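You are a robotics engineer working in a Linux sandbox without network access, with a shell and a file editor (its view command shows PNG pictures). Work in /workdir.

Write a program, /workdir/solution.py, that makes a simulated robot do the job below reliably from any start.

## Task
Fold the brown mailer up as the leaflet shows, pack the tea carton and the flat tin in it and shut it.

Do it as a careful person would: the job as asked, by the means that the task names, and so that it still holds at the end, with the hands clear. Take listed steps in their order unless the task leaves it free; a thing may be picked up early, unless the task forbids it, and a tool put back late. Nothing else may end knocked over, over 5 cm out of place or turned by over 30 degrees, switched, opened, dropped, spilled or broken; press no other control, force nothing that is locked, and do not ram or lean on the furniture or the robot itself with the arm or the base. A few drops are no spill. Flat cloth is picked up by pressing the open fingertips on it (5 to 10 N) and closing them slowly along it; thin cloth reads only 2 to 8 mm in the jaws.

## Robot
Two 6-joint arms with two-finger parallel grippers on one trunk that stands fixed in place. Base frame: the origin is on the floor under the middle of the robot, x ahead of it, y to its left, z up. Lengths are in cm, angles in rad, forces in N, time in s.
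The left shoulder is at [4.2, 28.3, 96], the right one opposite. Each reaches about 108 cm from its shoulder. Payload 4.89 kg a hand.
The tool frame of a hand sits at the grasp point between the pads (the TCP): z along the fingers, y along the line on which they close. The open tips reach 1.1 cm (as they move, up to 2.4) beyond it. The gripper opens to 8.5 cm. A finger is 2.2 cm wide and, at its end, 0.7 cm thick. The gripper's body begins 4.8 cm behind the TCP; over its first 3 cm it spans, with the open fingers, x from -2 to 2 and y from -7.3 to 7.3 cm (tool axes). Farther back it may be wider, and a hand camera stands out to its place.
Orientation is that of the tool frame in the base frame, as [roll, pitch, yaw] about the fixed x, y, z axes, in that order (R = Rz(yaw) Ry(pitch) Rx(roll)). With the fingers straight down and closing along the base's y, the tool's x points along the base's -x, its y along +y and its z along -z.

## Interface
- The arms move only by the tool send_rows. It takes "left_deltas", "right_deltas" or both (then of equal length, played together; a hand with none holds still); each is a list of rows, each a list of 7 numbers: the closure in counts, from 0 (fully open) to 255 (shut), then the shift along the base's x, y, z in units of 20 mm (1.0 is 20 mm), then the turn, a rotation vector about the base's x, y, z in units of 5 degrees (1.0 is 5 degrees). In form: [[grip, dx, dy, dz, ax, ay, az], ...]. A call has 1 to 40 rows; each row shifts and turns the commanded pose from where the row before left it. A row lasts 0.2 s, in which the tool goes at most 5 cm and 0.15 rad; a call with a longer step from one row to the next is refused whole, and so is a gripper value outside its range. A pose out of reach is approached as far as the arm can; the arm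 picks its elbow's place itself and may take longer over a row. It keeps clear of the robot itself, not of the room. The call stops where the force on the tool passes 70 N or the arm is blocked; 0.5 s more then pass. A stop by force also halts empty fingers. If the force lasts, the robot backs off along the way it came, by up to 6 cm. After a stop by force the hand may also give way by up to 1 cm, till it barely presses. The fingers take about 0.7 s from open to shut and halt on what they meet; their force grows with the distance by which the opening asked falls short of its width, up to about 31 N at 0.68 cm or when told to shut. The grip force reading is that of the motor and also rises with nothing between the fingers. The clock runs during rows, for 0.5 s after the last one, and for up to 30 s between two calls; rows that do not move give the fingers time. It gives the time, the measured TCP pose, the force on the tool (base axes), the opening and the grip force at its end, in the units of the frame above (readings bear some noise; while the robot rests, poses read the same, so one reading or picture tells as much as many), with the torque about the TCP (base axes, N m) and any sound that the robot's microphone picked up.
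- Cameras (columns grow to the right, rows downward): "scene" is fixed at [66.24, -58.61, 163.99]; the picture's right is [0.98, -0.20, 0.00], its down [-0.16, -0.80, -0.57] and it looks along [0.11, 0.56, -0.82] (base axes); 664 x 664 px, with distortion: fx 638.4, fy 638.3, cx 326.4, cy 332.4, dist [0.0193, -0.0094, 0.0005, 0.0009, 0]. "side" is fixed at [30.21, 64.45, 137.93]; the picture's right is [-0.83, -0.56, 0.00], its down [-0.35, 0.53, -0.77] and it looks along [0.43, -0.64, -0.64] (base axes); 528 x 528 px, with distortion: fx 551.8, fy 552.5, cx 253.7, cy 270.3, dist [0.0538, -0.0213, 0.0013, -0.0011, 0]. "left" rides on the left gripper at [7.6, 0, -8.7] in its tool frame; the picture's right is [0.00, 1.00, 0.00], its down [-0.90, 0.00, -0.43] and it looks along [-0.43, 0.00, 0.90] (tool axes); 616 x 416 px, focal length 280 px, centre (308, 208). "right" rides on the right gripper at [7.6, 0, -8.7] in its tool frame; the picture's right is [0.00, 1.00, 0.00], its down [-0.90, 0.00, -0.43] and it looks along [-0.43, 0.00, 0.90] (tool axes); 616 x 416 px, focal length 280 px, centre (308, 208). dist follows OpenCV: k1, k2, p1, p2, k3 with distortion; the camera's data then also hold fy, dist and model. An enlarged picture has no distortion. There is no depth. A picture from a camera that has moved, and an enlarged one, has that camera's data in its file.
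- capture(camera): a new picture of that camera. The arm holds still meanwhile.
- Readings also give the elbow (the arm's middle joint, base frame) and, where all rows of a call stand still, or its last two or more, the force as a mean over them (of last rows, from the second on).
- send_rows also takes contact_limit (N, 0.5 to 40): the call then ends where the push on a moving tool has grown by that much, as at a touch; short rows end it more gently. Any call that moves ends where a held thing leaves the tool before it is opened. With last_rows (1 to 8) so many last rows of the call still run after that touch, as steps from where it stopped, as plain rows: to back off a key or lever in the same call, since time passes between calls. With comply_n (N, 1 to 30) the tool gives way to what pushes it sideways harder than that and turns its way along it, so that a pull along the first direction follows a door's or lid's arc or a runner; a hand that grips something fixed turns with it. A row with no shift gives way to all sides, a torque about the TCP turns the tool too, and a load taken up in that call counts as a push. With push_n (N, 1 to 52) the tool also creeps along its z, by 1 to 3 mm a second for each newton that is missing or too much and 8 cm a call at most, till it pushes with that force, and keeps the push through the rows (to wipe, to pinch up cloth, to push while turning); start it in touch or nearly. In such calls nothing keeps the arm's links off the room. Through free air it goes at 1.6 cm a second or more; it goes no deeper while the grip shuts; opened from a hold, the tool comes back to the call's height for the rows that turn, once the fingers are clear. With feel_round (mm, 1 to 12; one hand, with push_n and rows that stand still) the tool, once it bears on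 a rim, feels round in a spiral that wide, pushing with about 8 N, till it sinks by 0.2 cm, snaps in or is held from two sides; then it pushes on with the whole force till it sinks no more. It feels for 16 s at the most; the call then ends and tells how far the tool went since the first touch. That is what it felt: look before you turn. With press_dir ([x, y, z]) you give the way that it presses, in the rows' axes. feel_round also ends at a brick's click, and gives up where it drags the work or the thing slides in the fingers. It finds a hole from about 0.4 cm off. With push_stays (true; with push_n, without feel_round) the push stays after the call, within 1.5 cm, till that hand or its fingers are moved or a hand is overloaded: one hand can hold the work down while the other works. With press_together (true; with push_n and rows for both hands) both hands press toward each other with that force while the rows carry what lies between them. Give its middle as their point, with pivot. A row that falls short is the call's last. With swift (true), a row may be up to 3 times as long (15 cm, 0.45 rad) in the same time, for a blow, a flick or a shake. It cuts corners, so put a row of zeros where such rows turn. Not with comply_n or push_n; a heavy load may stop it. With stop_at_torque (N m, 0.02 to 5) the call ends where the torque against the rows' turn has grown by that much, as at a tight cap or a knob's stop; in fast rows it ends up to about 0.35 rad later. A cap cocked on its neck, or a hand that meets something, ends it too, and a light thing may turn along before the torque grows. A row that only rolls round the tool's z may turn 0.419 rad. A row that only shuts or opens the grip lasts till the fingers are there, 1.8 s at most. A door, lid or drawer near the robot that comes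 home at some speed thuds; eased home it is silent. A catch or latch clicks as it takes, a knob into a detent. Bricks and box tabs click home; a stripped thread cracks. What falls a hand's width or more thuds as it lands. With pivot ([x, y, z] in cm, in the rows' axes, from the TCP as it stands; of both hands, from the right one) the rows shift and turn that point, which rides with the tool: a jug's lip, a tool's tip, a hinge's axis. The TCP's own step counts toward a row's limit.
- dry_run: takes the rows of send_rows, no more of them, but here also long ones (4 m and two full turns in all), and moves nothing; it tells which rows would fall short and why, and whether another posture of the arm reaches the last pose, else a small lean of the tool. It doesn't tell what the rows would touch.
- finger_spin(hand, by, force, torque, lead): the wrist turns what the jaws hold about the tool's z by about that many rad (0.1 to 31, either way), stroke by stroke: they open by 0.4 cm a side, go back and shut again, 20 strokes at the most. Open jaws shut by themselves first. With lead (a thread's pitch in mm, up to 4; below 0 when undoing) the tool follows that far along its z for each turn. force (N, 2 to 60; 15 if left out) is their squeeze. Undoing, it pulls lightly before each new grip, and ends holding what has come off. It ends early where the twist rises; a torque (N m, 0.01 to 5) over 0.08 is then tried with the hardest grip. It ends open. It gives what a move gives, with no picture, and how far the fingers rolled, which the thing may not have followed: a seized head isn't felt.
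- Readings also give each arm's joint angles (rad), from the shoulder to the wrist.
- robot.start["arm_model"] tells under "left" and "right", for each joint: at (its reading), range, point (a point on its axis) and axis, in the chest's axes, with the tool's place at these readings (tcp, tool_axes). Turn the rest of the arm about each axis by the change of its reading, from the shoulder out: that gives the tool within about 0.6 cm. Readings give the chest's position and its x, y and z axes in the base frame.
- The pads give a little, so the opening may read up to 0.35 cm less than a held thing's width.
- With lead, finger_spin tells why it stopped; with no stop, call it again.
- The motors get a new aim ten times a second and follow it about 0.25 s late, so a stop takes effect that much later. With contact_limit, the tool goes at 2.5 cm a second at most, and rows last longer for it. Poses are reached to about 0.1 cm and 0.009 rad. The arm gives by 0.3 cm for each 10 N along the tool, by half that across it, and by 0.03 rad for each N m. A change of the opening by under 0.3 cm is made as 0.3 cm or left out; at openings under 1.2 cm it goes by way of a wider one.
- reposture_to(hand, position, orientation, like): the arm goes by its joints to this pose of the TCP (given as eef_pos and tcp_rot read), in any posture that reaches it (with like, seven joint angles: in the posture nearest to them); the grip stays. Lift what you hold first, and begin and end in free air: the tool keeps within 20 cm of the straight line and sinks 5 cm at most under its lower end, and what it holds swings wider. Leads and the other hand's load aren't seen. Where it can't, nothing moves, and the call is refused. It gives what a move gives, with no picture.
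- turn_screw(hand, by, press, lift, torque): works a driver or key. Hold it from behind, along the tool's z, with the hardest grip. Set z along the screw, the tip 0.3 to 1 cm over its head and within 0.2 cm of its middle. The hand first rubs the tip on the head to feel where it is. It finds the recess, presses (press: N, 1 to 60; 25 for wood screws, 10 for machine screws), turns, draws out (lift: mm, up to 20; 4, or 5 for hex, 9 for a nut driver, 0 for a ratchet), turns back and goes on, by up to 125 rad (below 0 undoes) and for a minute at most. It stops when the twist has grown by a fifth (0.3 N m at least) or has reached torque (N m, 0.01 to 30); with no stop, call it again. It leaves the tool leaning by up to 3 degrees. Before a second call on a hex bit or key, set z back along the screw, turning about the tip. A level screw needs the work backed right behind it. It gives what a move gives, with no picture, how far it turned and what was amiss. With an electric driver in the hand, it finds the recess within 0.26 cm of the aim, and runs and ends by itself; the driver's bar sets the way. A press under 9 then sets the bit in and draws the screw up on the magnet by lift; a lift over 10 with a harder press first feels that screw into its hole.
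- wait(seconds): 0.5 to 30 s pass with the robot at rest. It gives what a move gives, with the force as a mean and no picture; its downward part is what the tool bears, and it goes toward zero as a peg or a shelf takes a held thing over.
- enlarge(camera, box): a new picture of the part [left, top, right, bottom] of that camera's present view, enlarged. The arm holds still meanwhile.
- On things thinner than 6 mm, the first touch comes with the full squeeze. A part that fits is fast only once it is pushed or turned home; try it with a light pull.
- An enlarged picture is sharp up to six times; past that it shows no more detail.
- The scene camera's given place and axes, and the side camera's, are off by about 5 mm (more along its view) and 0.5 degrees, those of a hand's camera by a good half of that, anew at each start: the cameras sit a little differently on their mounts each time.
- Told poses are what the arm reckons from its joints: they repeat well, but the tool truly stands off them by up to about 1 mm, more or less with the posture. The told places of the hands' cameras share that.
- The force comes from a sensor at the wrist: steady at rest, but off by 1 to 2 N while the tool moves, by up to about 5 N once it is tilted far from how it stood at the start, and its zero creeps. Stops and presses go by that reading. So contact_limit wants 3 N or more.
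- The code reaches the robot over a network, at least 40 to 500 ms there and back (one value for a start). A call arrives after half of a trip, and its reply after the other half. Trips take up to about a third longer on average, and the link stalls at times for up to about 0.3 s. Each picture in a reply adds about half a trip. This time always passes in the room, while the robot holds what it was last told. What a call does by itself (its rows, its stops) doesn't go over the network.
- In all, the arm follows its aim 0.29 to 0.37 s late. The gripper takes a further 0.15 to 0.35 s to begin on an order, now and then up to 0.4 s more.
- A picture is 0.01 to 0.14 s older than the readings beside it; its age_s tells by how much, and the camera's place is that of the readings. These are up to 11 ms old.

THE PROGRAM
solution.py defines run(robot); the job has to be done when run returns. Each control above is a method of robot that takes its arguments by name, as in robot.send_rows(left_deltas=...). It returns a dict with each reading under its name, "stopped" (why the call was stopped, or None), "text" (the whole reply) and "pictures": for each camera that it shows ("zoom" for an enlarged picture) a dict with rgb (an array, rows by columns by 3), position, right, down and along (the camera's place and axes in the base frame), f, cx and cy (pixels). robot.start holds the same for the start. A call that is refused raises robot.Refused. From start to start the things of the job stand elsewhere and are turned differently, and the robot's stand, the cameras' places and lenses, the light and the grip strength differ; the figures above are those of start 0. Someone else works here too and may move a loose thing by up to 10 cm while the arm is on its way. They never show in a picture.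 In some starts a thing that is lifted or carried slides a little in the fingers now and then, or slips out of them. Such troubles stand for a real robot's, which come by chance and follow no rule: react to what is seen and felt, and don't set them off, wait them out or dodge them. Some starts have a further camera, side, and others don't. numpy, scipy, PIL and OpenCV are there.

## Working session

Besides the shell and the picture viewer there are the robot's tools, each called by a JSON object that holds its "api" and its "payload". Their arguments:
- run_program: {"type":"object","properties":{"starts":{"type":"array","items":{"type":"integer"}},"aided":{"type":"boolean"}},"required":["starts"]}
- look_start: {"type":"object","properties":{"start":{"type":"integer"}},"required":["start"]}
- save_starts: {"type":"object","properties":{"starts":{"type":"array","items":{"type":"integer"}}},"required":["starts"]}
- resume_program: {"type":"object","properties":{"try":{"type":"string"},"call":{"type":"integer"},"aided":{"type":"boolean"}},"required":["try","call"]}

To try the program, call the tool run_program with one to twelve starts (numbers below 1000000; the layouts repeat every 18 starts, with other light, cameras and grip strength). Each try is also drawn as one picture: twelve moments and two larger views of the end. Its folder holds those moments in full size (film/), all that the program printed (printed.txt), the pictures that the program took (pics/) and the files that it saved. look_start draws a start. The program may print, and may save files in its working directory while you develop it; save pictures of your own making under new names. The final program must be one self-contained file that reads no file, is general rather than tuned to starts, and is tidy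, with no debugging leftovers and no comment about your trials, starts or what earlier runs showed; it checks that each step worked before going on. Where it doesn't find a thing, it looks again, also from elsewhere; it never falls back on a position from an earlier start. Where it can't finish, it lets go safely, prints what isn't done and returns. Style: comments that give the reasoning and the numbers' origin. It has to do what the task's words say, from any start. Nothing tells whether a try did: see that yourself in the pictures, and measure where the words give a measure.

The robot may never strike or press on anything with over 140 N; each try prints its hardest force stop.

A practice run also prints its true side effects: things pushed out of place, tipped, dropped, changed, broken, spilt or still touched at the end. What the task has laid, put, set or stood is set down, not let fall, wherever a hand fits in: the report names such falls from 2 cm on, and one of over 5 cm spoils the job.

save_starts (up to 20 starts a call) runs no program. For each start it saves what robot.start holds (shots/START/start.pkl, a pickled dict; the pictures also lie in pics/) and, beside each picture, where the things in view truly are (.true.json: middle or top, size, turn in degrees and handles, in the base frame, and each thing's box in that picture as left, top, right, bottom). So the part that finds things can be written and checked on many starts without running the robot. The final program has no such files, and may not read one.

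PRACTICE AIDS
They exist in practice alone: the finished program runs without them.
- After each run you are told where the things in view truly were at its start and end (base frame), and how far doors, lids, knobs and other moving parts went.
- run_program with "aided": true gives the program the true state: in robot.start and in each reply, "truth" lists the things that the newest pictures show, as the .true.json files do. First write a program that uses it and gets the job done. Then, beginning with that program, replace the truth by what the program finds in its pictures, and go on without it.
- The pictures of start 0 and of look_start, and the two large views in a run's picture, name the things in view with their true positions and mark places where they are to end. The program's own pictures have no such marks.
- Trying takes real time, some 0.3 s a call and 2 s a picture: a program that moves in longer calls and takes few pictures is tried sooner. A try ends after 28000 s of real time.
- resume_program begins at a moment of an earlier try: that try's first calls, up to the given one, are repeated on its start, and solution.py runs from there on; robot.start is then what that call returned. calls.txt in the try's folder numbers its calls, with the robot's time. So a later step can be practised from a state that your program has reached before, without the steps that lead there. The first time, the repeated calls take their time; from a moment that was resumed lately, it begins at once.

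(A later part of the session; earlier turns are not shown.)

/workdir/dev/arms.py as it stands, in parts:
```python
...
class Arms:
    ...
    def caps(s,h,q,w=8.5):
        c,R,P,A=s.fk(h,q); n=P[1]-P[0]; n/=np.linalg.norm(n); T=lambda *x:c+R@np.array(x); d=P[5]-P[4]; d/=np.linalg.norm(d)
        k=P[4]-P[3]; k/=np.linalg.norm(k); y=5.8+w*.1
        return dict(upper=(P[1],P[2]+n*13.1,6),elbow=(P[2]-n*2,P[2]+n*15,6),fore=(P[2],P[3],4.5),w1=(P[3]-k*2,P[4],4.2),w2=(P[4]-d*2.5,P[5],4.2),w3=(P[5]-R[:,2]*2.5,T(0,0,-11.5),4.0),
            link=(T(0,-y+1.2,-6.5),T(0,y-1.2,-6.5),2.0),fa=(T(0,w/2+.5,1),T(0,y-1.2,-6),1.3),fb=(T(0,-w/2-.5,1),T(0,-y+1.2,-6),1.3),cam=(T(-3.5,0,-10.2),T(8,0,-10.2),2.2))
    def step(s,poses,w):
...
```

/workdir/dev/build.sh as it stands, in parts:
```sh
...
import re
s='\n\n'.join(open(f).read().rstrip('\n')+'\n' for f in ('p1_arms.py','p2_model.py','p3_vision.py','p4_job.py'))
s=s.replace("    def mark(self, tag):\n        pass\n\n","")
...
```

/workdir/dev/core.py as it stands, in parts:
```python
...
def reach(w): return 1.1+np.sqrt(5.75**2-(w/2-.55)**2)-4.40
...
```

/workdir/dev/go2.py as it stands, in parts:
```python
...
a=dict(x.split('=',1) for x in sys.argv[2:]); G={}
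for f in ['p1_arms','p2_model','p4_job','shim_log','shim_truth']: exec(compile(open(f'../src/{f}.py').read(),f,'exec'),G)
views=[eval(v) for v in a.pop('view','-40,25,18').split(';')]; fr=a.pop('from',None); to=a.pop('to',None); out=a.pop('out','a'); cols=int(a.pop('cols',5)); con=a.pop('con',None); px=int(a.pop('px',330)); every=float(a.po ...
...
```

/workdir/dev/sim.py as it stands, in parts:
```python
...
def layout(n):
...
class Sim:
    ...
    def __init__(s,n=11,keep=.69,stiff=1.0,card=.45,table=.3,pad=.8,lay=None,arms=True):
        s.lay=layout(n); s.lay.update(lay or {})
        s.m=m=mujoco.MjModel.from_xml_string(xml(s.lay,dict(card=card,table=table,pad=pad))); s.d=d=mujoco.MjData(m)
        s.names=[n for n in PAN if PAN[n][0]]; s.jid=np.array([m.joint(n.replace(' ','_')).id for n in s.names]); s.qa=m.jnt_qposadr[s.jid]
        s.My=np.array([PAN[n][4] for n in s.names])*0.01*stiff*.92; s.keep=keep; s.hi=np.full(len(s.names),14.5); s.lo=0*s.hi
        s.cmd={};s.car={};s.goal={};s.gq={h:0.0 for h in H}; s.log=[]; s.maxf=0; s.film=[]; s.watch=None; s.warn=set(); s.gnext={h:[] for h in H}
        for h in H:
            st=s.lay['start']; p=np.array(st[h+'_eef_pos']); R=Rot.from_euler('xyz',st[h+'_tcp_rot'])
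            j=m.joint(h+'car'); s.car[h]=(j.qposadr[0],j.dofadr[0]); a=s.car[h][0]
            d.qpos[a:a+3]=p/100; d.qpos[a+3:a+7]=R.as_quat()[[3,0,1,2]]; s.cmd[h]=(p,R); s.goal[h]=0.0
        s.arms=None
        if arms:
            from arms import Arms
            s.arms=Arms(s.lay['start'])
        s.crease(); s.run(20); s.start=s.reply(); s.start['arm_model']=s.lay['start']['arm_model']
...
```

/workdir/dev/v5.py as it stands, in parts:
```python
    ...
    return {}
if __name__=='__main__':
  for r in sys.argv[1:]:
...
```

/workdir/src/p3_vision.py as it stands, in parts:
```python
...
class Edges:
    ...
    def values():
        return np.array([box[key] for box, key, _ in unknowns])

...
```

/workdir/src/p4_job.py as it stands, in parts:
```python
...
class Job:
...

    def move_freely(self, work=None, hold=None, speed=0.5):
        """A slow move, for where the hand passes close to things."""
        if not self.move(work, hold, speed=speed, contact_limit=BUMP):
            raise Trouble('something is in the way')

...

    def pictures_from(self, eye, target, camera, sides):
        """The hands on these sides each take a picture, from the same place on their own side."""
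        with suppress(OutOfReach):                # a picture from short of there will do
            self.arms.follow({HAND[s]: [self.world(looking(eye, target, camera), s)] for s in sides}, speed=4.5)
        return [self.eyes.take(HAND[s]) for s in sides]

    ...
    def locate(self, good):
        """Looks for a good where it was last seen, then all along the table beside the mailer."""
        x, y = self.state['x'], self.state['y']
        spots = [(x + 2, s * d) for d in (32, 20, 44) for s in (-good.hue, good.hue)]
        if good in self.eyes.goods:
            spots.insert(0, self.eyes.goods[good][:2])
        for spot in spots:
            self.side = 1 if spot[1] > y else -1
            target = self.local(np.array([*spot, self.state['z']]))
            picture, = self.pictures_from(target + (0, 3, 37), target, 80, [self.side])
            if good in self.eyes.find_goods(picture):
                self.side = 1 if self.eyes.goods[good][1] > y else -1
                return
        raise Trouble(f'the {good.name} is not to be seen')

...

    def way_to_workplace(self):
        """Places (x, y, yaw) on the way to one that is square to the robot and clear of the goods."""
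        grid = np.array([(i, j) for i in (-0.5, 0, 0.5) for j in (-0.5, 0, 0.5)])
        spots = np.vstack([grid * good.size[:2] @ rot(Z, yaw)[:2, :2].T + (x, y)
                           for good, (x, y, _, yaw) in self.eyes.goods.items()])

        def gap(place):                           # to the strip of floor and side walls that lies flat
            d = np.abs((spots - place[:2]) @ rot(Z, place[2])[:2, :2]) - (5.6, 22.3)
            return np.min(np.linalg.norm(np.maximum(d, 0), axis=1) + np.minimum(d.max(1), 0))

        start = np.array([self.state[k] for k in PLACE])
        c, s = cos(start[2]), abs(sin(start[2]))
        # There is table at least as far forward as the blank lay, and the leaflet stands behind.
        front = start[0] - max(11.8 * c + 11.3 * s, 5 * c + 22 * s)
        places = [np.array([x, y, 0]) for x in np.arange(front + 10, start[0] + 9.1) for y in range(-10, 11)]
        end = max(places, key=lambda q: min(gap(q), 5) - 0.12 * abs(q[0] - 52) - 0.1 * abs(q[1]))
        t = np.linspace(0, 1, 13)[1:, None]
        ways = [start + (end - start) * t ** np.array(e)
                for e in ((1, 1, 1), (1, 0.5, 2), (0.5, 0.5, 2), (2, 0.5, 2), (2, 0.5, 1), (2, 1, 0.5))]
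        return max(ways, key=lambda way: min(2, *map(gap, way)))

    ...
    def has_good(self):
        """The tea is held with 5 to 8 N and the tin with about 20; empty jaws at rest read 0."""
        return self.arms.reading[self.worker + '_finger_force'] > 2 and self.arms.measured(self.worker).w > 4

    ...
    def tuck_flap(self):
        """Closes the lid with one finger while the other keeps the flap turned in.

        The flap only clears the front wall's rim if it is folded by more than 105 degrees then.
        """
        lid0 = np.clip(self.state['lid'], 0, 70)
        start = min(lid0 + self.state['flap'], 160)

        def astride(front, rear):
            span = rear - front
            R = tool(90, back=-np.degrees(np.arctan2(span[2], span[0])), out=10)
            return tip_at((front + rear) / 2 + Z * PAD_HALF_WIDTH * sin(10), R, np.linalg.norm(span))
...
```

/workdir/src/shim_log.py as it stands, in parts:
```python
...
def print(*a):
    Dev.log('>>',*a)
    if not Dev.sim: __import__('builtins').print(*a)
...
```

View /workdir/runs/024_start52/film.png

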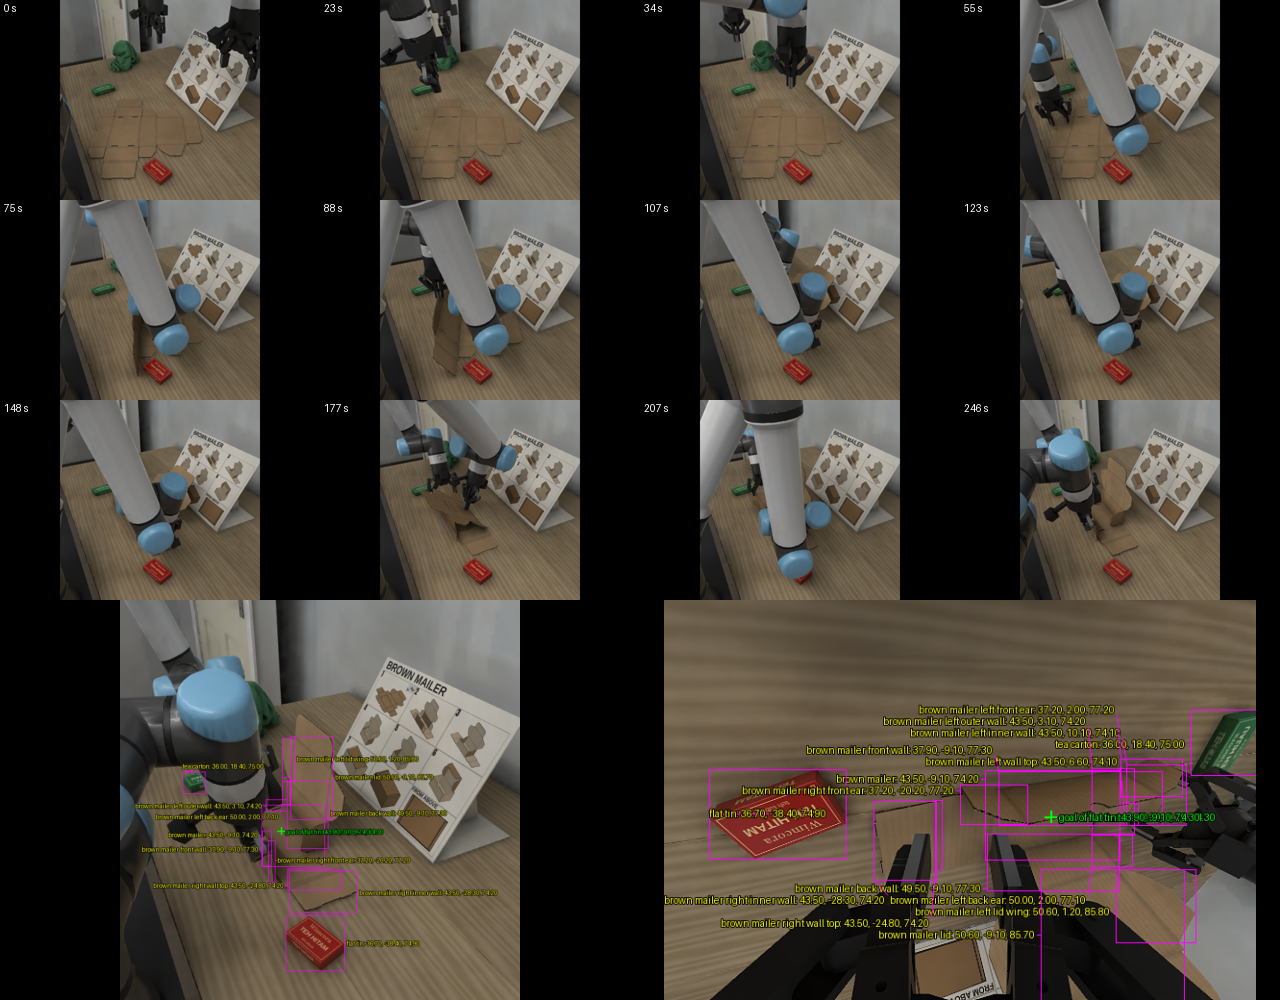

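```bash
cd /workdir/dev; cat > reach.py <<'EOF'
"""kinematics only: python reach.py layouts [shake]"""
import sys,copy,traceback; from sim import *; from arms import Arms as K
G={}
for f in ['p1_arms','p2_model','p4_job']: exec(compile(open(f'../src/{f}.py').read(),f,'exec'),G)
class Rob:
    Refused=Refused
    def __init__(s,n):
        s.lay=layout(n); s.k=K(s.lay['start']); st=s.lay['start']; s.cmd={h:(np.array(st[h+'_eef_pos']),Rot.from_euler('xyz',st[h+'_tcp_rot'])) for h in H}; s.w={h:8.5 for h in H}; s.start=s.reply(); s.seen={}; s.top=0
    def reply(s,stop=None):
        r=dict(stopped=stop,clock=0)
        for h in H: r.update({h+'_eef_pos':s.cmd[h][0],h+'_tcp_rot':s.cmd[h][1].as_euler('xyz'),h+'_force':[0,0,0],h+'_width':max(.3,s.w[h]),h+'_finger_force':9})
        return r
    def wait(s,seconds): return s.reply()
    dry_run=lambda s,**k:Sim.dry_run(s,**k)
    arms=property(lambda s:s.k); width=lambda s,h:s.w[h]
    def send_rows(s,left_deltas=None,right_deltas=None,contact_limit=None):
        rows={h:np.array(r,float) for h,r in zip(H,(left_deltas,right_deltas)) if r is not None}
        st=[f for f in traceback.extract_stack() if f.filename=='p4_job' and f.name not in('move','move_freely','achieve','run','carry','<lambda>','pictures_from')]; where='/'.join(f.name for f in st[-2:])+':%d'%st[-1].lineno
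        for i in range(len(next(iter(rows.values())))):
            for h,r in rows.items():
                p,R=s.cmd[h]; s.cmd[h]=(p+r[i,1:4]*2,Rot.from_rotvec(np.radians(r[i,4:]*5))*R); s.w[h]=8.5*(1-r[i,0]/255)
            if i%2==0 or np.abs(r[i,1:]).max()>.8:
                for w in s.k.step({h:(p,R.as_matrix()) for h,(p,R) in s.cmd.items()},s.w):
                    if w[0].startswith('near') and w[1]>NEAR: continue
                    v=w[1] if len(w)>1 else 0
                    if 'limit' in w[0]: v=abs(v[int(w[0][-1])])
                    elif np.ndim(v): v=0
                    s.seen[where,w[0]]=(min if w[0][0]=='n' else max)(s.seen.get((where,w[0]),v),v)
                for h,r in rows.items():
                    for k,c in s.k.caps(h,s.k.q[h],s.w[h]).items():
                        c0,y=s.lay['leaflet']; Q=Rot.from_euler('z',y+90,degrees=True).as_matrix(); P=(c[0]+np.linspace(0,1,5)[:,None]*(c[1]-c[0])-[c0[0],c0[1],TZ])@Q
                        d=np.max([(np.abs(P[:,0])*26.5+P[:,2]*9.65-26.5*9.65)/28.2,np.abs(P[:,1])-21,P[:,2]-26.5],0).min()-c[2]
                        if d<1: s.seen[where,f'leaflet {h} {k}']=round(min(d,s.seen.get((where,f'leaflet {h} {k}'),9)),1)
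            if contact_limit==4 and 'survey' in where and s.cmd['left'][0][2]<76.75: return s.reply(f'row {i+1} as was asked')
        return s.reply()
class Eyes:
    def __init__(s,r): s.r=r; s.state=dict.fromkeys(G['PANELS'],0.); s.goods={}; s.n=0
    def take(s,h): pass
    def find_blank(s,p): L=s.r.lay; s.state.update(x=L['xy'][0],y=L['xy'][1],yaw=L['yaw'],z=74.); return True
    def calibrate(s,p): s.state['z']=74.; return True
    def track(s,p,e): s.state.update(e); return True
    def find_goods(s,p):
        for g,k in((G['TEA'],'tea'),(G['TIN'],'flat')):
            it=s.r.lay['items'][k]; s.goods.setdefault(g,np.array([*it[0],74.,it[1]]))
        G['find_good']=lambda p,g,z,held:s.goods[g] if z<80 else None
        return s.goods
    def is_packed(s,p,g): return True
G['Eyes']=Eyes; G['Job'].mark=lambda s,t:None; G['print']=lambda *a:None if 'is folded' in a[0] else print('  ',*a); NEAR=0.5
_w=G['Job'].way_to_workplace
def w(s): r=_w(s); print('   workplace',r[-1].round(1)); return r
G['Job'].way_to_workplace=w
if __name__=='__main__':
    for n in eval(sys.argv[1]):
        r=Rob(n); print(n,end=''); G['run'](r); o={}
        for (wh,k),v in r.seen.items(): o.setdefault(wh,[]).append(f'{k} {v:.2f}')
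        for wh,v in o.items(): print('    ',wh,'; '.join(v))
EOF
(python reach.py "range(0,9)" > out/r1.txt 2>&1 &  python reach.py "range(9,18)" > out/r2.txt 2>&1; wait); cat out/r1.txt out/r2.txt | cut -c1-180
```

```text
0   workplace [65.1  0.   0. ]
     crease_side/pry:270 near cam cam -0.10
     crease_side/pry:272 near cam cam 0.10
1   workplace [51.5  1.   0. ]
     crease_side/pry:270 near cam cam -0.10
     crease_side/pry:272 near cam cam 0.10
2   workplace [47.3 -5.   0. ]
     raise_walls/fold_back_wall:409 leaflet right fb 1.00; leaflet right cam 0.30
     crease_side/pry:270 near cam cam -0.10
     crease_side/pry:272 near cam cam 0.10
3   workplace [45.9 -8.   0. ]
     crease_side/pry:270 near cam cam -0.10
     crease_side/pry:272 near cam cam 0.10
4   workplace [52.5 -1.   0. ]
     crease_side/pry:270 near cam cam -0.10
     crease_side/pry:272 near cam cam 0.10
5   workplace [45.9  0.   0. ]
     crease_side/pry:270 near cam cam -0.10
     crease_side/pry:272 near cam cam 0.10
     lay_tea/fetch:621 left limit 2 2.92
6   workplace [51.5 -1.   0. ]
     crease_side/pry:270 near cam cam -0.10
     crease_side/pry:272 near cam cam 0.10
7   workplace [32.6  0.   0. ]
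     fold_ears/fold_ear:445 right self upper cam 0.00; right limit 2 2.95; left self upper cam 0.00; left limit 2 2.95
     fold_ears/fold_ear:446 right limit 2 2.85; left limit 2 2.85
     fold_ears/right_wall:460 left limit 2 2.90
     fold_ears/right_wall:462 left limit 2 2.90
     crease_side/pry:270 near cam cam -0.10
     crease_side/pry:272 near cam cam 0.10
8   workplace [54.2 -2.   0. ]
     crease_side/pry:270 near cam cam -0.10
     crease_side/pry:272 near cam cam 0.10
9   workplace [43.8  3.   0. ]
     raise_walls/fold_back_wall:409 leaflet left cam -0.80; leaflet left link 0.80; leaflet left fa -0.20; leaflet left fb 0.00
     raise_walls/fold_back_wall:411 leaflet left fa 0.70; leaflet left fb 0.80; leaflet left cam -0.00
     crease_side/pry:270 near cam cam -0.10
     crease_side/pry:272 near cam cam 0.10
10   workplace [53.3 -2.   0. ]
     crease_side/pry:270 near cam cam -0.10
     crease_side/pry:272 near cam cam 0.10
11   workplace [55.8  0.   0. ]
     crease_side/pry:270 near cam cam -0.10
     crease_side/pry:272 near cam cam 0.10
12   workplace [43.5  2.   0. ]
     raise_walls/fold_back_wall:409 leaflet left cam -0.60; leaflet left link 0.70; leaflet left fa 0.40; leaflet left fb 0.70
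     raise_walls/fold_back_wall:411 leaflet left cam 0.20
     crease_side/pry:270 near cam cam -0.10
     crease_side/pry:272 near cam cam 0.10
13   workplace [46.5 -5.   0. ]
   dry run: ('left limit 2', array([-0.15, -0.3 ,  2.84,  2.79,  1.42, -0.53]))
     crease_side/pry:270 near cam cam -0.10
     crease_side/pry:272 near cam cam 0.10
     lay_tea/fetch:621 left limit 2 2.88
14   workplace [53.7  0.   0. ]
     crease_side/pry:270 near cam cam -0.10
     crease_side/pry:272 near cam cam 0.10
15   workplace [56.9  0.   0. ]
     crease_side/pry:270 near cam cam -0.10
     crease_side/pry:272 near cam cam 0.10
16   workplace [43.4 -9.   0. ]
     raise_walls/fold_back_wall:409 leaflet right cam 0.50
     fold_ears/fold_ear:445 right limit 2 2.87
     crease_side/pry:270 near cam cam -0.10
     crease_side/pry:272 near cam cam 0.10
17   workplace [47.8 -8.   0. ]
     crease_side/pry:270 near cam cam -0.10
     crease_side/pry:272 near cam cam 0.10
```

```bash
cd /workdir; ls; ls dev; wc -l dev/src/* 2>/dev/null; cat dev/build.sh
```

```text
dev
pics
runs
shots
solution.py
src
start0
arms.py
build.sh
core.py
ds.py
e1.py
e2.py
e3.py
e4.py
e5.py
e6.py
e7.py
e8.py
e9.py
full.txt
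g0.py
g1.py
g2.py
g3.py
g4.py
g5.py
g5b.py
g6.py
go.py
go2.py
kin.py
lay.py
lib0.py
m1.py
m2.py
m3.py
o1.py
out
prof.py
pry.txt
r1.py
reach.py
rep.py
roll.txt
roll2.txt
sheet.py
sim.py
st.py
st1.py
st2.py
t1.py
t2.py
t3.py
t4.py
t5.py
util.py
v1.py
v2.py
v3.py
v4.py
v5.py
v6.py
#!/bin/bash
cd /workdir/src
if [ "$1" = final ]; then
python - <<'PY'
import re
s='\n\n'.join(open(f).read().rstrip('\n')+'\n' for f in ('p1_arms.py','p2_model.py','p3_vision.py','p4_job.py'))
s=s.replace("    def mark(self, tag):\n        pass\n\n","")
s=re.sub(r"(?m)^ *self\.mark\(.*\)\n","",s)
s=s.replace("        self.share = fit(pictures, state, unknowns(), (4, 3))\n        if self.share > FOUND:","        if fit(pictures, state, unknowns(), (4, 3)) > FOUND:")
assert 'self.share' not in s and 'self.mark' not in s
open('/workdir/solution.py','w').write(s)
PY
else
cat p1_arms.py p2_model.py p3_vision.py p4_job.py shim_log.py shim_run.py $2 > /workdir/solution.py
fi
python -c "import ast;ast.parse(open('/workdir/solution.py').read())"
```

```bash
cd /workdir; wc -l src/*; cat src/p1_arms.py
```

```text
    36 src/exp1.py
     6 src/hack.py
   632 src/old_p4_v1.txt
   188 src/p1_arms.py
    73 src/p2_model.py
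   337 src/p3_vision.py
   797 src/p4_job.py
    54 src/shim_log.py
    29 src/shim_run.py
    22 src/shim_truth.py
  2174 total
"""Folds the brown mailer, packs the tea carton and the flat tin in it, and shuts it.

One hand holds the card down while the other folds. Creased card springs back by about 40 %, so
each fold is taken well past square. After each step a hand camera looks at the mailer and a hinged
model of it is fitted to the picture; that gives its place for the next step and shows whether the
last one worked.

Lengths are in cm, forces in N, angles in degrees. Moves are written in the mailer's frame: the
origin is on the table under the middle of its floor, u runs from the front wall to the lid, v to
the working hand's side and z up. They are mirrored when the right hand works.
"""
import re
from contextlib import suppress
from typing import NamedTuple

import cv2
import numpy as np
from scipy.ndimage import gaussian_filter1d, map_coordinates
from scipy.optimize import least_squares
from scipy.spatial.transform import Rotation

U, V, Z = np.eye(3)
HAND = {1: 'left', -1: 'right'}


class Trouble(Exception):
    """A step did not go as planned."""


class OutOfReach(Trouble):
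    """A hand has stayed short of its aim."""


def sin(degrees):
    return np.sin(np.radians(degrees))


def cos(degrees):
    return np.cos(np.radians(degrees))


def rot(axis, degrees):
    return Rotation.from_rotvec(np.asarray(axis, float) * np.radians(degrees)).as_matrix()


def unit(vectors):
    return vectors / np.linalg.norm(vectors, axis=-1, keepdims=True)


def ramp(x, xs, ys):
    return float(np.interp(x, xs, ys))


def steps(start, end, step):
    """Evenly spaced values after start, up to end, at most step apart."""
    return np.linspace(start, end, max(1, int(np.ceil(abs(end - start) / step))) + 1)[1:]


# ------------------------------------------------------------------------------------------ hands

OPEN = 8.5
PAD_HALF_WIDTH = 1.1
PAD_THICKNESS = 0.75
CAMERA = np.array([7.6, 0, -8.7])                 # in the tool frame


class Pose(NamedTuple):
    """Place and axes of a tool frame, and the opening of its jaws."""
    p: np.ndarray
    R: np.ndarray
    w: float

    def moved(self, *shift):
        return self._replace(p=self.p + np.ravel(shift))

    def opened(self, w):
        return self._replace(w=w)


def tip_reach(w):
    """How far the tips stand beyond the TCP. They ride on 5.75 cm links: 1.1 open, 2.4 shut."""
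    return np.sqrt(5.75 ** 2 - (w / 2 - 0.55) ** 2) - 3.3


def tool(camera=0, back=0, out=0):
    """Fingers down, the camera swung from -u toward +v, the wrist leant to +u and to +v."""
    return rot(V, back) @ rot(U, -out) @ rot(Z, -camera) @ np.diag([-1.0, 1.0, -1.0])


def tip_at(point, R, w=0, x=0, y=0):
    """The pose that brings the spot (x, y) of the plane of the fingertips to a point."""
    return Pose(np.asarray(point, float) - R @ [x, y, tip_reach(w)], R, w)


def touching(point, R, push):
    """The pose in which the shut fingertips' foremost edge in the push's direction is at a point."""
    x, y = np.clip((R.T @ push)[:2] / 0.12, -1, 1)
    return tip_at(point, R, 0, PAD_HALF_WIDTH * x, PAD_THICKNESS * y)


def looking(eye, target, camera):
    """The pose with the camera at eye and the target in the part of its picture above the fingers."""
    R = tool(camera)
    ray, wanted = R @ [-sin(10), 0, cos(10)], unit(np.subtract(target, eye))
    R = rot(unit(np.cross(ray, wanted)), np.degrees(np.arccos(ray @ wanted))) @ R
    return Pose(eye - R @ CAMERA, R, 0)


class Arms:
    """Sends both hands along poses in the base frame and keeps the latest readings."""

    def __init__(self, robot):
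        self.robot = robot
        self.reading = robot.start
        self.aim = {hand: self.measured(hand) for hand in HAND.values()}
        self.heard = ''

    def note(self, reply):
        self.reading = reply
        self.heard += str(reply.get('heard') or '')

    def measured(self, hand):
        R = Rotation.from_euler('xyz', self.reading[hand + '_tcp_rot']).as_matrix()
        return Pose(np.array(self.reading[hand + '_eef_pos']), R, min(OPEN, self.reading[hand + '_width']))

    def force(self, hand):
        return np.array(self.reading[hand + '_force'])

    def wait(self, seconds):
        self.note(self.robot.wait(seconds=seconds))

    def rows(self, paths, speed, rest=0, turn_rate=0.14):
        """Cuts paths into rows of at most speed cm and turn_rate rad; also tells each row's waypoint."""
        rows, waypoint, now = {hand + '_deltas': [] for hand in paths}, [], dict(self.aim)
        for i in range(max(map(len, paths.values())) + rest):
            goal = {hand: path[min(i, len(path) - 1)] for hand, path in paths.items()}
            shift = {hand: goal[hand].p - now[hand].p for hand in paths}
            turn = {hand: Rotation.from_matrix(goal[hand].R @ now[hand].R.T).as_rotvec() for hand in paths}
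            need = max(max(np.linalg.norm(shift[h]) / speed, np.linalg.norm(turn[h]) / turn_rate) for h in paths)
            n = max(1, int(np.ceil(need - 1e-6)))
            for hand in paths:
                step = [*(shift[hand] / n / 2).tolist(), *(np.degrees(turn[hand]) / n / 5).tolist()]
                for w in np.linspace(now[hand].w, goal[hand].w, n + 1)[1:]:
                    rows[hand + '_deltas'].append([int(round(255 * (1 - min(w, OPEN) / OPEN))), *step])
            waypoint += [i] * n
            now.update(goal)
        return rows, waypoint

    def can_follow(self, paths):
        return 'fall short' not in self.robot.dry_run(**self.rows(paths, 30, turn_rate=1)[0])['text']

    def follow(self, paths, speed=3.0, rest=0, **options):
        """Follows {hand: [Pose]}, then rests some rows. Returns False if contact_limit ended it."""
        for _ in range(8):
            rows, waypoint = self.rows(paths, speed, rest)
            for first in range(0, len(waypoint), 40):
                self.note(self.robot.send_rows(**{key: r[first:first + 40] for key, r in rows.items()}, **options))
                why = self.reading['stopped']
                if why:
                    break
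            else:
                return self.arrive({hand: path[-1] for hand, path in paths.items()})
            # A stop sets the aims of both hands to where they are, so a holding hand goes slack.
            row = re.search(r'row (\d+)', why)
            row = min(len(waypoint), first + (int(row[1]) if row else 1)) - 1
            paths = {hand: paths[hand][min(waypoint[row], len(paths[hand]) - 1):] if hand in paths else [aim]
                     for hand, aim in self.aim.items()}
            for hand, aim in self.aim.items():
                w = OPEN * (1 - rows[hand + '_deltas'][row][0] / 255) if hand + '_deltas' in rows else aim.w
                self.aim[hand] = self.measured(hand).opened(w)
            if 'left the tool' not in why:        # a panel that slides off a pad reads as a loss too
                break
        if 'contact_limit' in options and 'as was asked' in why:
            return False
        raise Trouble(why)

    def arrive(self, aims):
        """A pose out of reach is not refused: the arm stays short of it and counts on from there."""
        self.aim.update(aims)
        # The arm gives by 0.3 cm for each 10 N at the most.
        short = [hand for hand, aim in aims.items() if np.linalg.norm(self.measured(hand).p - aim.p)
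                 > 0.7 + 0.04 * np.linalg.norm(self.force(hand))]
        for hand in short:
            self.aim[hand] = self.measured(hand).opened(aims[hand].w)
        if short:
            raise OutOfReach(f'the {short[0]} hand does not get there')
        return True
```

```bash
cd /workdir; cat src/p2_model.py
```

```text
# ----------------------------------------------------------------------------------------- mailer

# The blank's measures, read off rectified pictures of it. The card is 0.3 thick and folds about
# its middle layer.
SKIN = 0.15
HALF_DEPTH = 5.54         # floor's middle to the creases of the front and back walls
HALF_WIDTH = 9.09         # floor's middle to the creases of the outer side walls
WALL = 6.28               # height of a wall from its crease
WALL_TOP = 0.69           # strip between an outer and an inner side wall
INNER_WALL = 6.0
EAR_CREASE = 8.74
LID = 10.76
WING_CREASE = 7.95
FLAP = 5.6
RIM = WALL + SKIN
SIDE_PARTS = ('outer wall', 'wall top', 'inner wall')
PLACE = ('x', 'y', 'yaw')


class Panel(NamedTuple):
    parent: str           # None for the two panels on the crease that always lies on the table
    pivot: np.ndarray     # a point of its crease in the flat blank
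    axis: np.ndarray      # turning about it by a positive angle folds the panel up
    outline: np.ndarray   # convex, anticlockwise, in the flat blank


def blank():
    """The panels by name, parents first."""
    panels = {}

    def add(name, parent, pivot, axis, corners):
        outline = cv2.convexHull(np.array(corners, np.float32))[:, 0]
        panels[name] = Panel(parent, np.array([*pivot, SKIN]), axis, np.c_[outline, np.full(len(outline), SKIN)])

    def both(half):
        return half + [(u, -v) for u, v in half]

    d, e = HALF_DEPTH, EAR_CREASE
    lid, flap = d + WALL, d + WALL + LID
    add('floor', None, (d, 0), V, both([(-d, HALF_WIDTH), (d, HALF_WIDTH)]))
    add('back wall', None, (d, 0), -V, both([(d, e), (lid, e)]))
    add('front wall', 'floor', (-d, 0), V, both([(-d, e), (-lid, e)]))
    add('lid', 'back wall', (lid, 0), -V, both([(lid, WING_CREASE), (flap, WING_CREASE)]))
    add('flap', 'lid', (flap, 0), -V,
        both([(flap + a, b) for a, b in ((0, 7.45), (3.6, 7.45), (4.6, 7.15), (5.3, 6.45), (FLAP, 5.4))]))
    ear = [(0.3, 0), (6.05, 0), (5.85, 2.6), (4.5, 5.05), (0.65, 5.05), (0.3, 4.7)]
    wing = [(0.3, 0), (0.75, 1.65), (2.1, 3.35), (3.3, 4.35), (4.7, 5.28), (8.15, 5.28), (10.1, 0)]
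    for s, side in HAND.items():
        for k, end in ((-1, 'front'), (1, 'back')):
            add(f'{side} {end} ear', f'{end} wall', (0, s * e), s * U, [(k * (d + a), s * (e + b)) for a, b in ear])
        add(f'{side} wing', 'lid', (0, s * WING_CREASE), s * U, [(lid + a, s * (WING_CREASE + b)) for a, b in wing])
        parent, v = 'floor', HALF_WIDTH
        for part, length, near, far in (('outer wall', WALL, 5.65, 5.65), ('wall top', WALL_TOP, 5.2, 5.2),
                                        ('inner wall', INNER_WALL, 5.2, 5.0)):
            corners = [(k * a, s * b) for k in (1, -1) for a, b in ((near, v), (far, v + length))]
            add(f'{side} {part}', parent, (0, s * v), s * U, corners)
            parent, v = f'{side} {part}', v + length
        for k, end in ((-1, 'front'), (1, 'back')):
            add(f'{side} {end} tab', parent, (0, s * v), s * U, [(k * a, s * (v + b)) for a in (1.9, 3.8) for b in (0, 0.28)])
    return panels


PANELS = blank()


class Good(NamedTuple):
    name: str
    size: tuple           # length, width, height
    hue: int              # -1 for green, 1 for red


TEA = Good('tea carton', (10.0, 5.4, 2.0), -1)
TIN = Good('flat tin', (8.0, 5.0, 1.9), 1)
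```

```bash
cd /workdir; cat src/p3_vision.py
```

```text
# ----------------------------------------------------------------------------------------- vision

# Card and table are about equally bright, but the card is redder: log(red / green) is 0.05 higher
# on its inner face and 0.1 on its outer one, in light and in shade.
REDDER = 0.05
HALO = 0.45               # the dark cut edge makes the card look wider by so many pixels
FOUND = 0.55              # share of the outline that has to be seen; a good fit has 0.75 to 0.95
STANDING = ('front wall', 'back wall', 'lid')     # these shift a little when others are folded


def edge_spots():
    """Spots along all edges of the flat blank: their panel's number, place and outward direction."""
    spots = []
    for number, panel in enumerate(PANELS.values()):
        for a, b in zip(panel.outline, np.roll(panel.outline, -1, 0)):
            count = int(np.linalg.norm(b - a) / 0.7)
            spots += [(number, a + (b - a) * (i + 0.5) / count, np.cross(unit(b - a), Z)) for i in range(count)]
    return map(np.array, zip(*spots))


def slabs():
    """Each panel as planes (normal, offset) that bound it: inner face, outer face, cut edges."""
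    planes = np.zeros((len(PANELS), 12, 4))
    planes[:, 0], planes[:, 1:] = (*Z, 2 * SKIN), (*-Z, 0)
    for row, panel in zip(planes, PANELS.values()):
        normals = np.cross(unit(np.roll(panel.outline, -1, 0) - panel.outline), Z)
        row[2:2 + len(normals)] = np.c_[normals, np.sum(normals * panel.outline, 1)]
    return planes


SPOT_PANEL, SPOT_PLACE, SPOT_OUT = edge_spots()
SLABS = slabs()


def folded(state):
    """Rotation and shift that take each panel from the flat blank to its place in the base frame."""
    placed = {None: (rot(Z, state['yaw']), np.array([state['x'], state['y'], state['z']]))}
    for name, panel in PANELS.items():
        R, shift = placed[panel.parent]
        turn = rot(panel.axis, state[name])
        placed[name] = R @ turn, shift + R @ (panel.pivot - turn @ panel.pivot)
    return tuple(map(np.array, zip(*(placed[name] for name in PANELS))))


def spots_at(state, places, panels):
    R, shift = folded(state)
    return np.einsum('nij,nj->ni', R[panels], places) + shift[panels]


def first_hit(state, eye, rays, points=0):
    """The panel that each ray meets first (-1 for none), and a point's height over the face met."""
    R, shift = folded(state)
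    normals = np.einsum('pij,pkj->pki', R, SLABS[..., :3])
    room = SLABS[..., 3] - np.einsum('pki,pi->pk', normals, eye - shift)
    rate = np.einsum('ni,pki->npk', rays, normals, optimize=True) + 1e-9
    depth = room / rate
    entry = np.where(rate < 0, depth, 0)
    near = entry.max(2)
    near[near >= np.where(rate > 0, depth, np.inf).min(2)] = np.inf
    panel, rows = near.argmin(1), np.arange(len(rays))
    face = entry[rows, panel].argmax(1)
    height = np.sum(normals[panel, face] * (points - eye), 1) - room[panel, face]
    return np.where(np.isfinite(near.min(1)), panel, -1), height


class Picture:
    """A camera's picture; mount holds the camera's true shift and turn from its told place."""

    def __init__(self, data, mount):
        self.told = np.array(data['position']), np.array([data['right'], data['down'], data['along']])
        self.f, self.centre, self.mount = data['f'], np.array([data['cx'], data['cy']]) - 0.5, mount
        rgb = cv2.GaussianBlur(data['rgb'].astype(np.float32), (0, 0), 0.7)
        red, green, blue = np.log(rgb + 2).transpose(2, 0, 1)
        self.redness, self.brownness, self.light = red - green, red - blue, red
        # The grippers are black, and so is what lies beyond the picture's border.
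        lit = cv2.GaussianBlur(rgb.max(2), (0, 0), 1.5) > 40
        self.usable = cv2.erode(lit.astype(np.float32), np.ones((5, 5)), borderValue=0)

    def camera(self):
        eye, axes = self.told
        return eye + self.mount[:3] @ axes, Rotation.from_rotvec(self.mount[3:], degrees=True).as_matrix() @ axes

    def project(self, points):
        eye, axes = self.camera()
        seen = (points - eye) @ axes.T
        return self.centre + self.f * seen[..., :2] / np.maximum(seen[..., 2:], 1)

    def rays(self, pixels):
        return unit(np.c_[(pixels - self.centre) / self.f, np.ones(len(pixels))] @ self.camera()[1])


def sample(image, pixels):
    return map_coordinates(image, [pixels[..., 1], pixels[..., 0]], order=1)


class Edges:
    """The edges of the mailer that a picture should show, and the steps in colour across them."""

    def __init__(self, picture, state, whole=False):
        panel, place, out = SPOT_PANEL, SPOT_PLACE, SPOT_OUT
        pixel, ahead, beyond, above = (picture.project(spots_at(state, place + 0.1 * d, panel))
                                       for d in (0, np.cross(Z, out), out, Z))
        along = unit(ahead - pixel)
        normal = along[:, ::-1] * (1, -1)
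        normal *= np.sign(np.sum((beyond - pixel) * normal, 1))[:, None]
        # Of the two faces' edges it is the outermost one that makes the outline.
        place = place + SKIN * np.outer(np.sign(np.sum((above - pixel) * normal, 1)), Z)
        points = spots_at(state, place, panel)
        pixel, eye = picture.project(points), picture.camera()[0]
        keep = first_hit(state, eye, picture.rays(pixel - 0.7 * normal))[0] == panel
        free = np.ones(len(panel), bool)          # only table or room behind the edge
        for distance in (0.7, 3):
            other, height = first_hit(state, eye, picture.rays(pixel + distance * normal), points)
            free &= other < 0
            keep &= (other < 0) | (height > 0.8)
        if not whole:
            keep &= sample(picture.usable, pixel) > 0.99
        if keep.any() and not whole:                            # the other arm is grey, white or blue
            brown = sample(picture.brownness, pixel - 2 * normal)
            keep &= brown > np.median(brown[keep]) - 0.25
        self.picture = picture
        self.panel, self.place, self.pixel, self.normal, self.along, self.free = (
            a[keep] for a in (panel, place, pixel, normal, along, free))

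    def strength(self, reach):
        """Offsets across the edges in pixels, and how well each looks like the edge (1 is well)."""
        offsets = np.arange(-reach - 5, reach + 5.1, 0.5)
        grid = (self.pixel[:, None, None] + (offsets + HALO)[:, None, None] * self.normal[:, None, None]
                + np.arange(-2, 3)[:, None] * self.along[:, None, None])
        red, light = (-9 * gaussian_filter1d(sample(image, grid).mean(2), 2.5, order=1)[:, 10:-10]
                      for image in (self.picture.redness, self.picture.light))
        # Card in front of card differs mostly in brightness, either way round.
        return offsets[10:-10], np.where(self.free[:, None], red / REDDER, np.hypot(red / REDDER, light / 0.3))

    def found(self, reach):
        """Each edge's likeliest offset and its weight."""
        offsets, strength = self.strength(reach)
        peak = (strength[:, 1:-1] > strength[:, :-2]) & (strength[:, 1:-1] >= strength[:, 2:])
        best = 1 + np.argmax(peak * np.minimum(strength[:, 1:-1], 1.2) * np.exp(-0.5 * (offsets[1:-1] / reach) ** 2), 1)
        a, b, c = (strength[np.arange(len(best)), best + k] for k in (-1, 0, 1))
        good = (b > a) & (b >= c) & (b > 0.25)
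        offset = offsets[best] + 0.25 * (a - c) / np.where(good, a - 2 * b + c, np.inf)
        return offset, good * np.minimum(b, 1) * np.where(self.free, 1, 0.3)

    def pairs(self, state, gap):
        """Points just inside and just outside the outline, as the camera sees it."""
        points = spots_at(state, self.place, self.panel)
        across = self.normal @ self.picture.camera()[1][:2]
        return np.array([points - gap * across, points + gap * across])[:, self.free]

    def shift(self, state):
        """How far the edges move across themselves in another state."""
        return np.sum((self.picture.project(spots_at(state, self.place, self.panel)) - self.pixel) * self.normal, 1)


def fit(pictures, state, unknowns, reaches=(7, 4, 3)):
    """Fits the model's edges to the pictures' and returns the share of its outline that is found.

    unknowns lists (container, key, spread): what may change, and by about how much.
    """
    def values():
        return np.array([box[key] for box, key, _ in unknowns])

    start, spread = values(), np.array([s for _, _, s in unknowns])
    for reach in reaches:
        edges = [Edges(picture, state) for picture in pictures]
        offset, weight = map(np.concatenate, zip(*(e.found(reach) for e in edges)))
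        columns = []
        for box, key, s in unknowns:
            box[key] += 0.01 * s
            columns.append(np.concatenate([e.shift(state) for e in edges]) / 0.01)
            box[key] -= 0.01 * s
        J, step = np.array(columns).T, np.zeros(len(unknowns))
        for scale in np.geomspace(reach, 0.8, 8):
            # Neighbouring spots share their errors, so each counts as a fifth of a reading to a pixel.
            w = 0.2 * weight / (1 + ((offset - J @ step) / scale) ** 2) ** 2
            step = np.linalg.solve(J.T * w @ J + np.eye(len(step)), J.T * w @ offset + (start - values()) / spread)
        for (box, key, s), change in zip(unknowns, step):
            box[key] += change * s
    free = np.concatenate([e.free for e in edges])
    return np.sum(free & (weight > 0) & (np.abs(offset - J @ step) < 1.5)) / max(free.sum(), 60)


def support(pictures, state):
    """Grows with each of the model's edges that the pictures show, and falls with each they lack."""
    total = 0
    for picture in pictures:
        edges = Edges(picture, state)
        strength = np.clip(edges.strength(1)[1].max(1, initial=0), 0, 1)
        total += np.sum(np.where(edges.free, strength - 0.4, 0.5 * (strength - 0.5)))
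    return total


def scan(pictures, state, name, low, high):
    """Sets a fold to the angle that the pictures bear out best; in doubt it stays where it is."""
    start = state[name]
    tips = [spots_at({**state, name: a}, SPOT_PLACE, SPOT_PANEL) for a in (start, start + 1)]
    step = 0.4 / np.linalg.norm(tips[1] - tips[0], axis=1).max()
    angles = start + step * np.arange(np.floor((low - start) / step), np.ceil((high - start) / step) + 1)
    state[name] = max(angles, key=lambda a: support(pictures, {**state, name: a}) - min(3, abs(a - start) / 4))


def search(pictures, state, reach, turn):
    """Tries all places within reach (cm) and turn (degrees) for a redder inside of the outline."""
    step = max(reach / 30, 0.4)
    line = np.arange(-reach, reach + 0.01, step)
    shifts = np.stack(np.meshgrid(line, line, [0]), -1).reshape(-1, 1, 3)
    origin = np.array([state['x'], state['y'], state['z']])
    turns = np.arange(-turn, turn + 0.01, 3 * step)
    score = np.zeros((len(turns), len(shifts)))
    for picture in pictures:
        edges = Edges(picture, state, whole=True)
        pairs = edges.pairs(state, step + 0.3)[:, ::3] - origin
        red = cv2.GaussianBlur(picture.redness, (0, 0), 1.5)
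        red = np.pad(np.where(picture.usable > 0, red, np.nan), 1, constant_values=np.nan)
        for row, angle in zip(score, turns):
            pixels = picture.project(pairs[:, None] @ rot(Z, angle).T + origin + shifts)
            column, line = np.clip(pixels + 1.5, 0, np.array(red.shape[::-1]) - 1).astype(int).transpose(3, 0, 1, 2)
            inside, outside = red[line, column]
            row += np.nansum(np.clip((inside - outside) / REDDER, -1, 1), 1)
    i, j = np.unravel_index(score.argmax(), score.shape)
    state.update(x=origin[0] + shifts[j, 0, 0], y=origin[1] + shifts[j, 0, 1], yaw=state['yaw'] + turns[i])


def coloured(picture, good):
    """The pixels in a good's colour, with its white print filled in."""
    # log(red * blue / green ** 2) is about -0.08 for wood and card, -1.5 for the tea, 1.5 for the tin.
    # The darker a pixel, the more of that may be grain.
    mask = good.hue * (2 * picture.redness - picture.brownness + 0.08) > 0.2 + 6 * np.exp(-picture.light)
    return cv2.morphologyEx(cv2.medianBlur(mask.astype(np.uint8), 3), cv2.MORPH_CLOSE, np.ones((5, 5)))


def on_level(picture, pixels, z):
    eye, rays = picture.camera()[0], picture.rays(pixels)
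    return eye + rays * (z - eye[2]) / np.minimum(rays[:, 2:], -0.01)


def find_good(picture, good, z, held=False):
    """Place (x, y, z, yaw) of a level good with its underside at z, or near z if held; or None.

    Each patch of its colour is compared with the outline of such a block, by how far both reach in
    24 directions. That tells it from other things of that colour.
    """
    length, width, height = good.size
    directions = np.array([(cos(a), sin(a)) for a in range(0, 360, 15)]).T
    corners = np.array([(i * length / 2, j * width / 2, k * height) for i in (-1, 1) for j in (-1, 1) for k in (0, 1)])
    eye, axes = picture.camera()
    least, place = 0.25, None                     # the true good fits to about 0.1
    for patch in cv2.findContours(coloured(picture, good), cv2.RETR_EXTERNAL, cv2.CHAIN_APPROX_SIMPLE)[0]:
        patch = patch[:, 0]
        top = on_level(picture, patch, z + height)
        middle, (a, b), yaw = cv2.minAreaRect(top[:, :2].astype(np.float32))
        depth = (top.mean(0) - eye) @ axes[2]
        if depth > 55 or not 0.6 < a * b / length / width < 2.5:
            continue

        def misfit(q):
            outline = picture.project(corners @ rot(Z, q[3]).T + q[:3])
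            miss = (outline @ directions).max(0) - (patch @ directions).max(0) - 0.8      # blur rounds it off
            return np.append(miss * depth / picture.f, (q[2] - z) * (0.1 if held else 10))

        best = least_squares(misfit, [*middle, z, yaw + 90 * (a < b)], loss='soft_l1', f_scale=0.15)
        if np.abs(best.fun).mean() < least:
            least, place = np.abs(best.fun).mean(), best.x
    return place


class Eyes:
    """Takes the pictures and keeps what they tell of the mailer and the goods."""

    def __init__(self, robot):
        self.robot = robot
        self.state = dict.fromkeys([*PLACE, 'z', *PANELS], 0.0)
        self.mounts = {hand: np.zeros(6) for hand in HAND.values()}
        self.goods = {}

    def take(self, hand):
        return Picture(self.robot.capture(camera=hand)['pictures'][hand], self.mounts[hand])

    def place(self):
        return [(self.state, key, spread) for key, spread in zip(PLACE, (0.5, 0.5, 1.5))]

    def find_blank(self, pictures):
        """Finds the flat blank anywhere in view, and roughly how high the table is."""
        search(pictures, self.state, 24, 60)
        unknowns = [(self.state, key, 3) for key in (*PLACE, 'z')]
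        return fit(pictures, self.state, unknowns, (10, 7, 4, 3)) > FOUND

    def calibrate(self, pictures):
        """Finds how the cameras sit, some 0.3 cm and degrees off their told places."""
        search(pictures[:2], self.state, 12, 24)
        fit(pictures, self.state, self.place())
        unknowns = [(mount, i, 0.3) for mount in self.mounts.values() for i in range(6)]
        return fit(pictures, self.state, self.place() + unknowns, (7, 4, 3, 3)) > FOUND

    def track(self, pictures, expected):
        """Finds the mailer near its last place and measures the folds expected at given angles."""
        state, before = self.state, dict(self.state)
        state.update(expected)

        def unknowns():                           # a fold that is locked square stays so
            folds = [name for name in PANELS if name in expected or name in STANDING and state['back wall']]
            return self.place() + [(state, name, 5 if name in expected else 2) for name in folds if state[name] != 90]

        if fit(pictures, state, unknowns(), (7, 4)) < FOUND:      # someone may have moved it
            near = dict(state)
            state.update(expected)
            search(pictures, state, 12, 24)
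            fit(pictures, state, unknowns(), (7, 4))
            state.update(max(near, dict(state), key=lambda s: support(pictures, s)))
        for name in PANELS:
            if name in expected:
                low, high = sorted((before[name], expected[name]))
                scan(pictures, state, name, low - 15, high + 20)
                if expected[name] == 90 and abs(state[name] - 90) < 15:
                    state[name] = 90
        self.share = fit(pictures, state, unknowns(), (4, 3))
        if self.share > FOUND:
            return True
        state.update(before)
        return False

    def find_goods(self, picture):
        """Notes the goods that lie on the table in full view, and returns them."""
        places = {good: find_good(picture, good, self.state['z']) for good in (TEA, TIN)}
        found = {good: place for good, place in places.items() if place is not None}
        self.goods.update(found)
        return found

    def is_packed(self, pictures, good):
        """Whether a good shows through the tray's opening, and nowhere around it."""
        s = self.state
        spots = np.vstack([on_level(picture, np.argwhere(coloured(picture, good))[:, ::-1], s['z'] + RIM)
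                           for picture in pictures])
        u, v, _ = np.abs((spots - (s['x'], s['y'], 0)) @ rot(Z, s['yaw'])).T
        beyond = np.maximum(u - HALF_DEPTH, v - HALF_WIDTH)
        return np.sum(beyond < 0) > 200 + 10 * np.sum((beyond > 0.5) & (beyond < 3))
```

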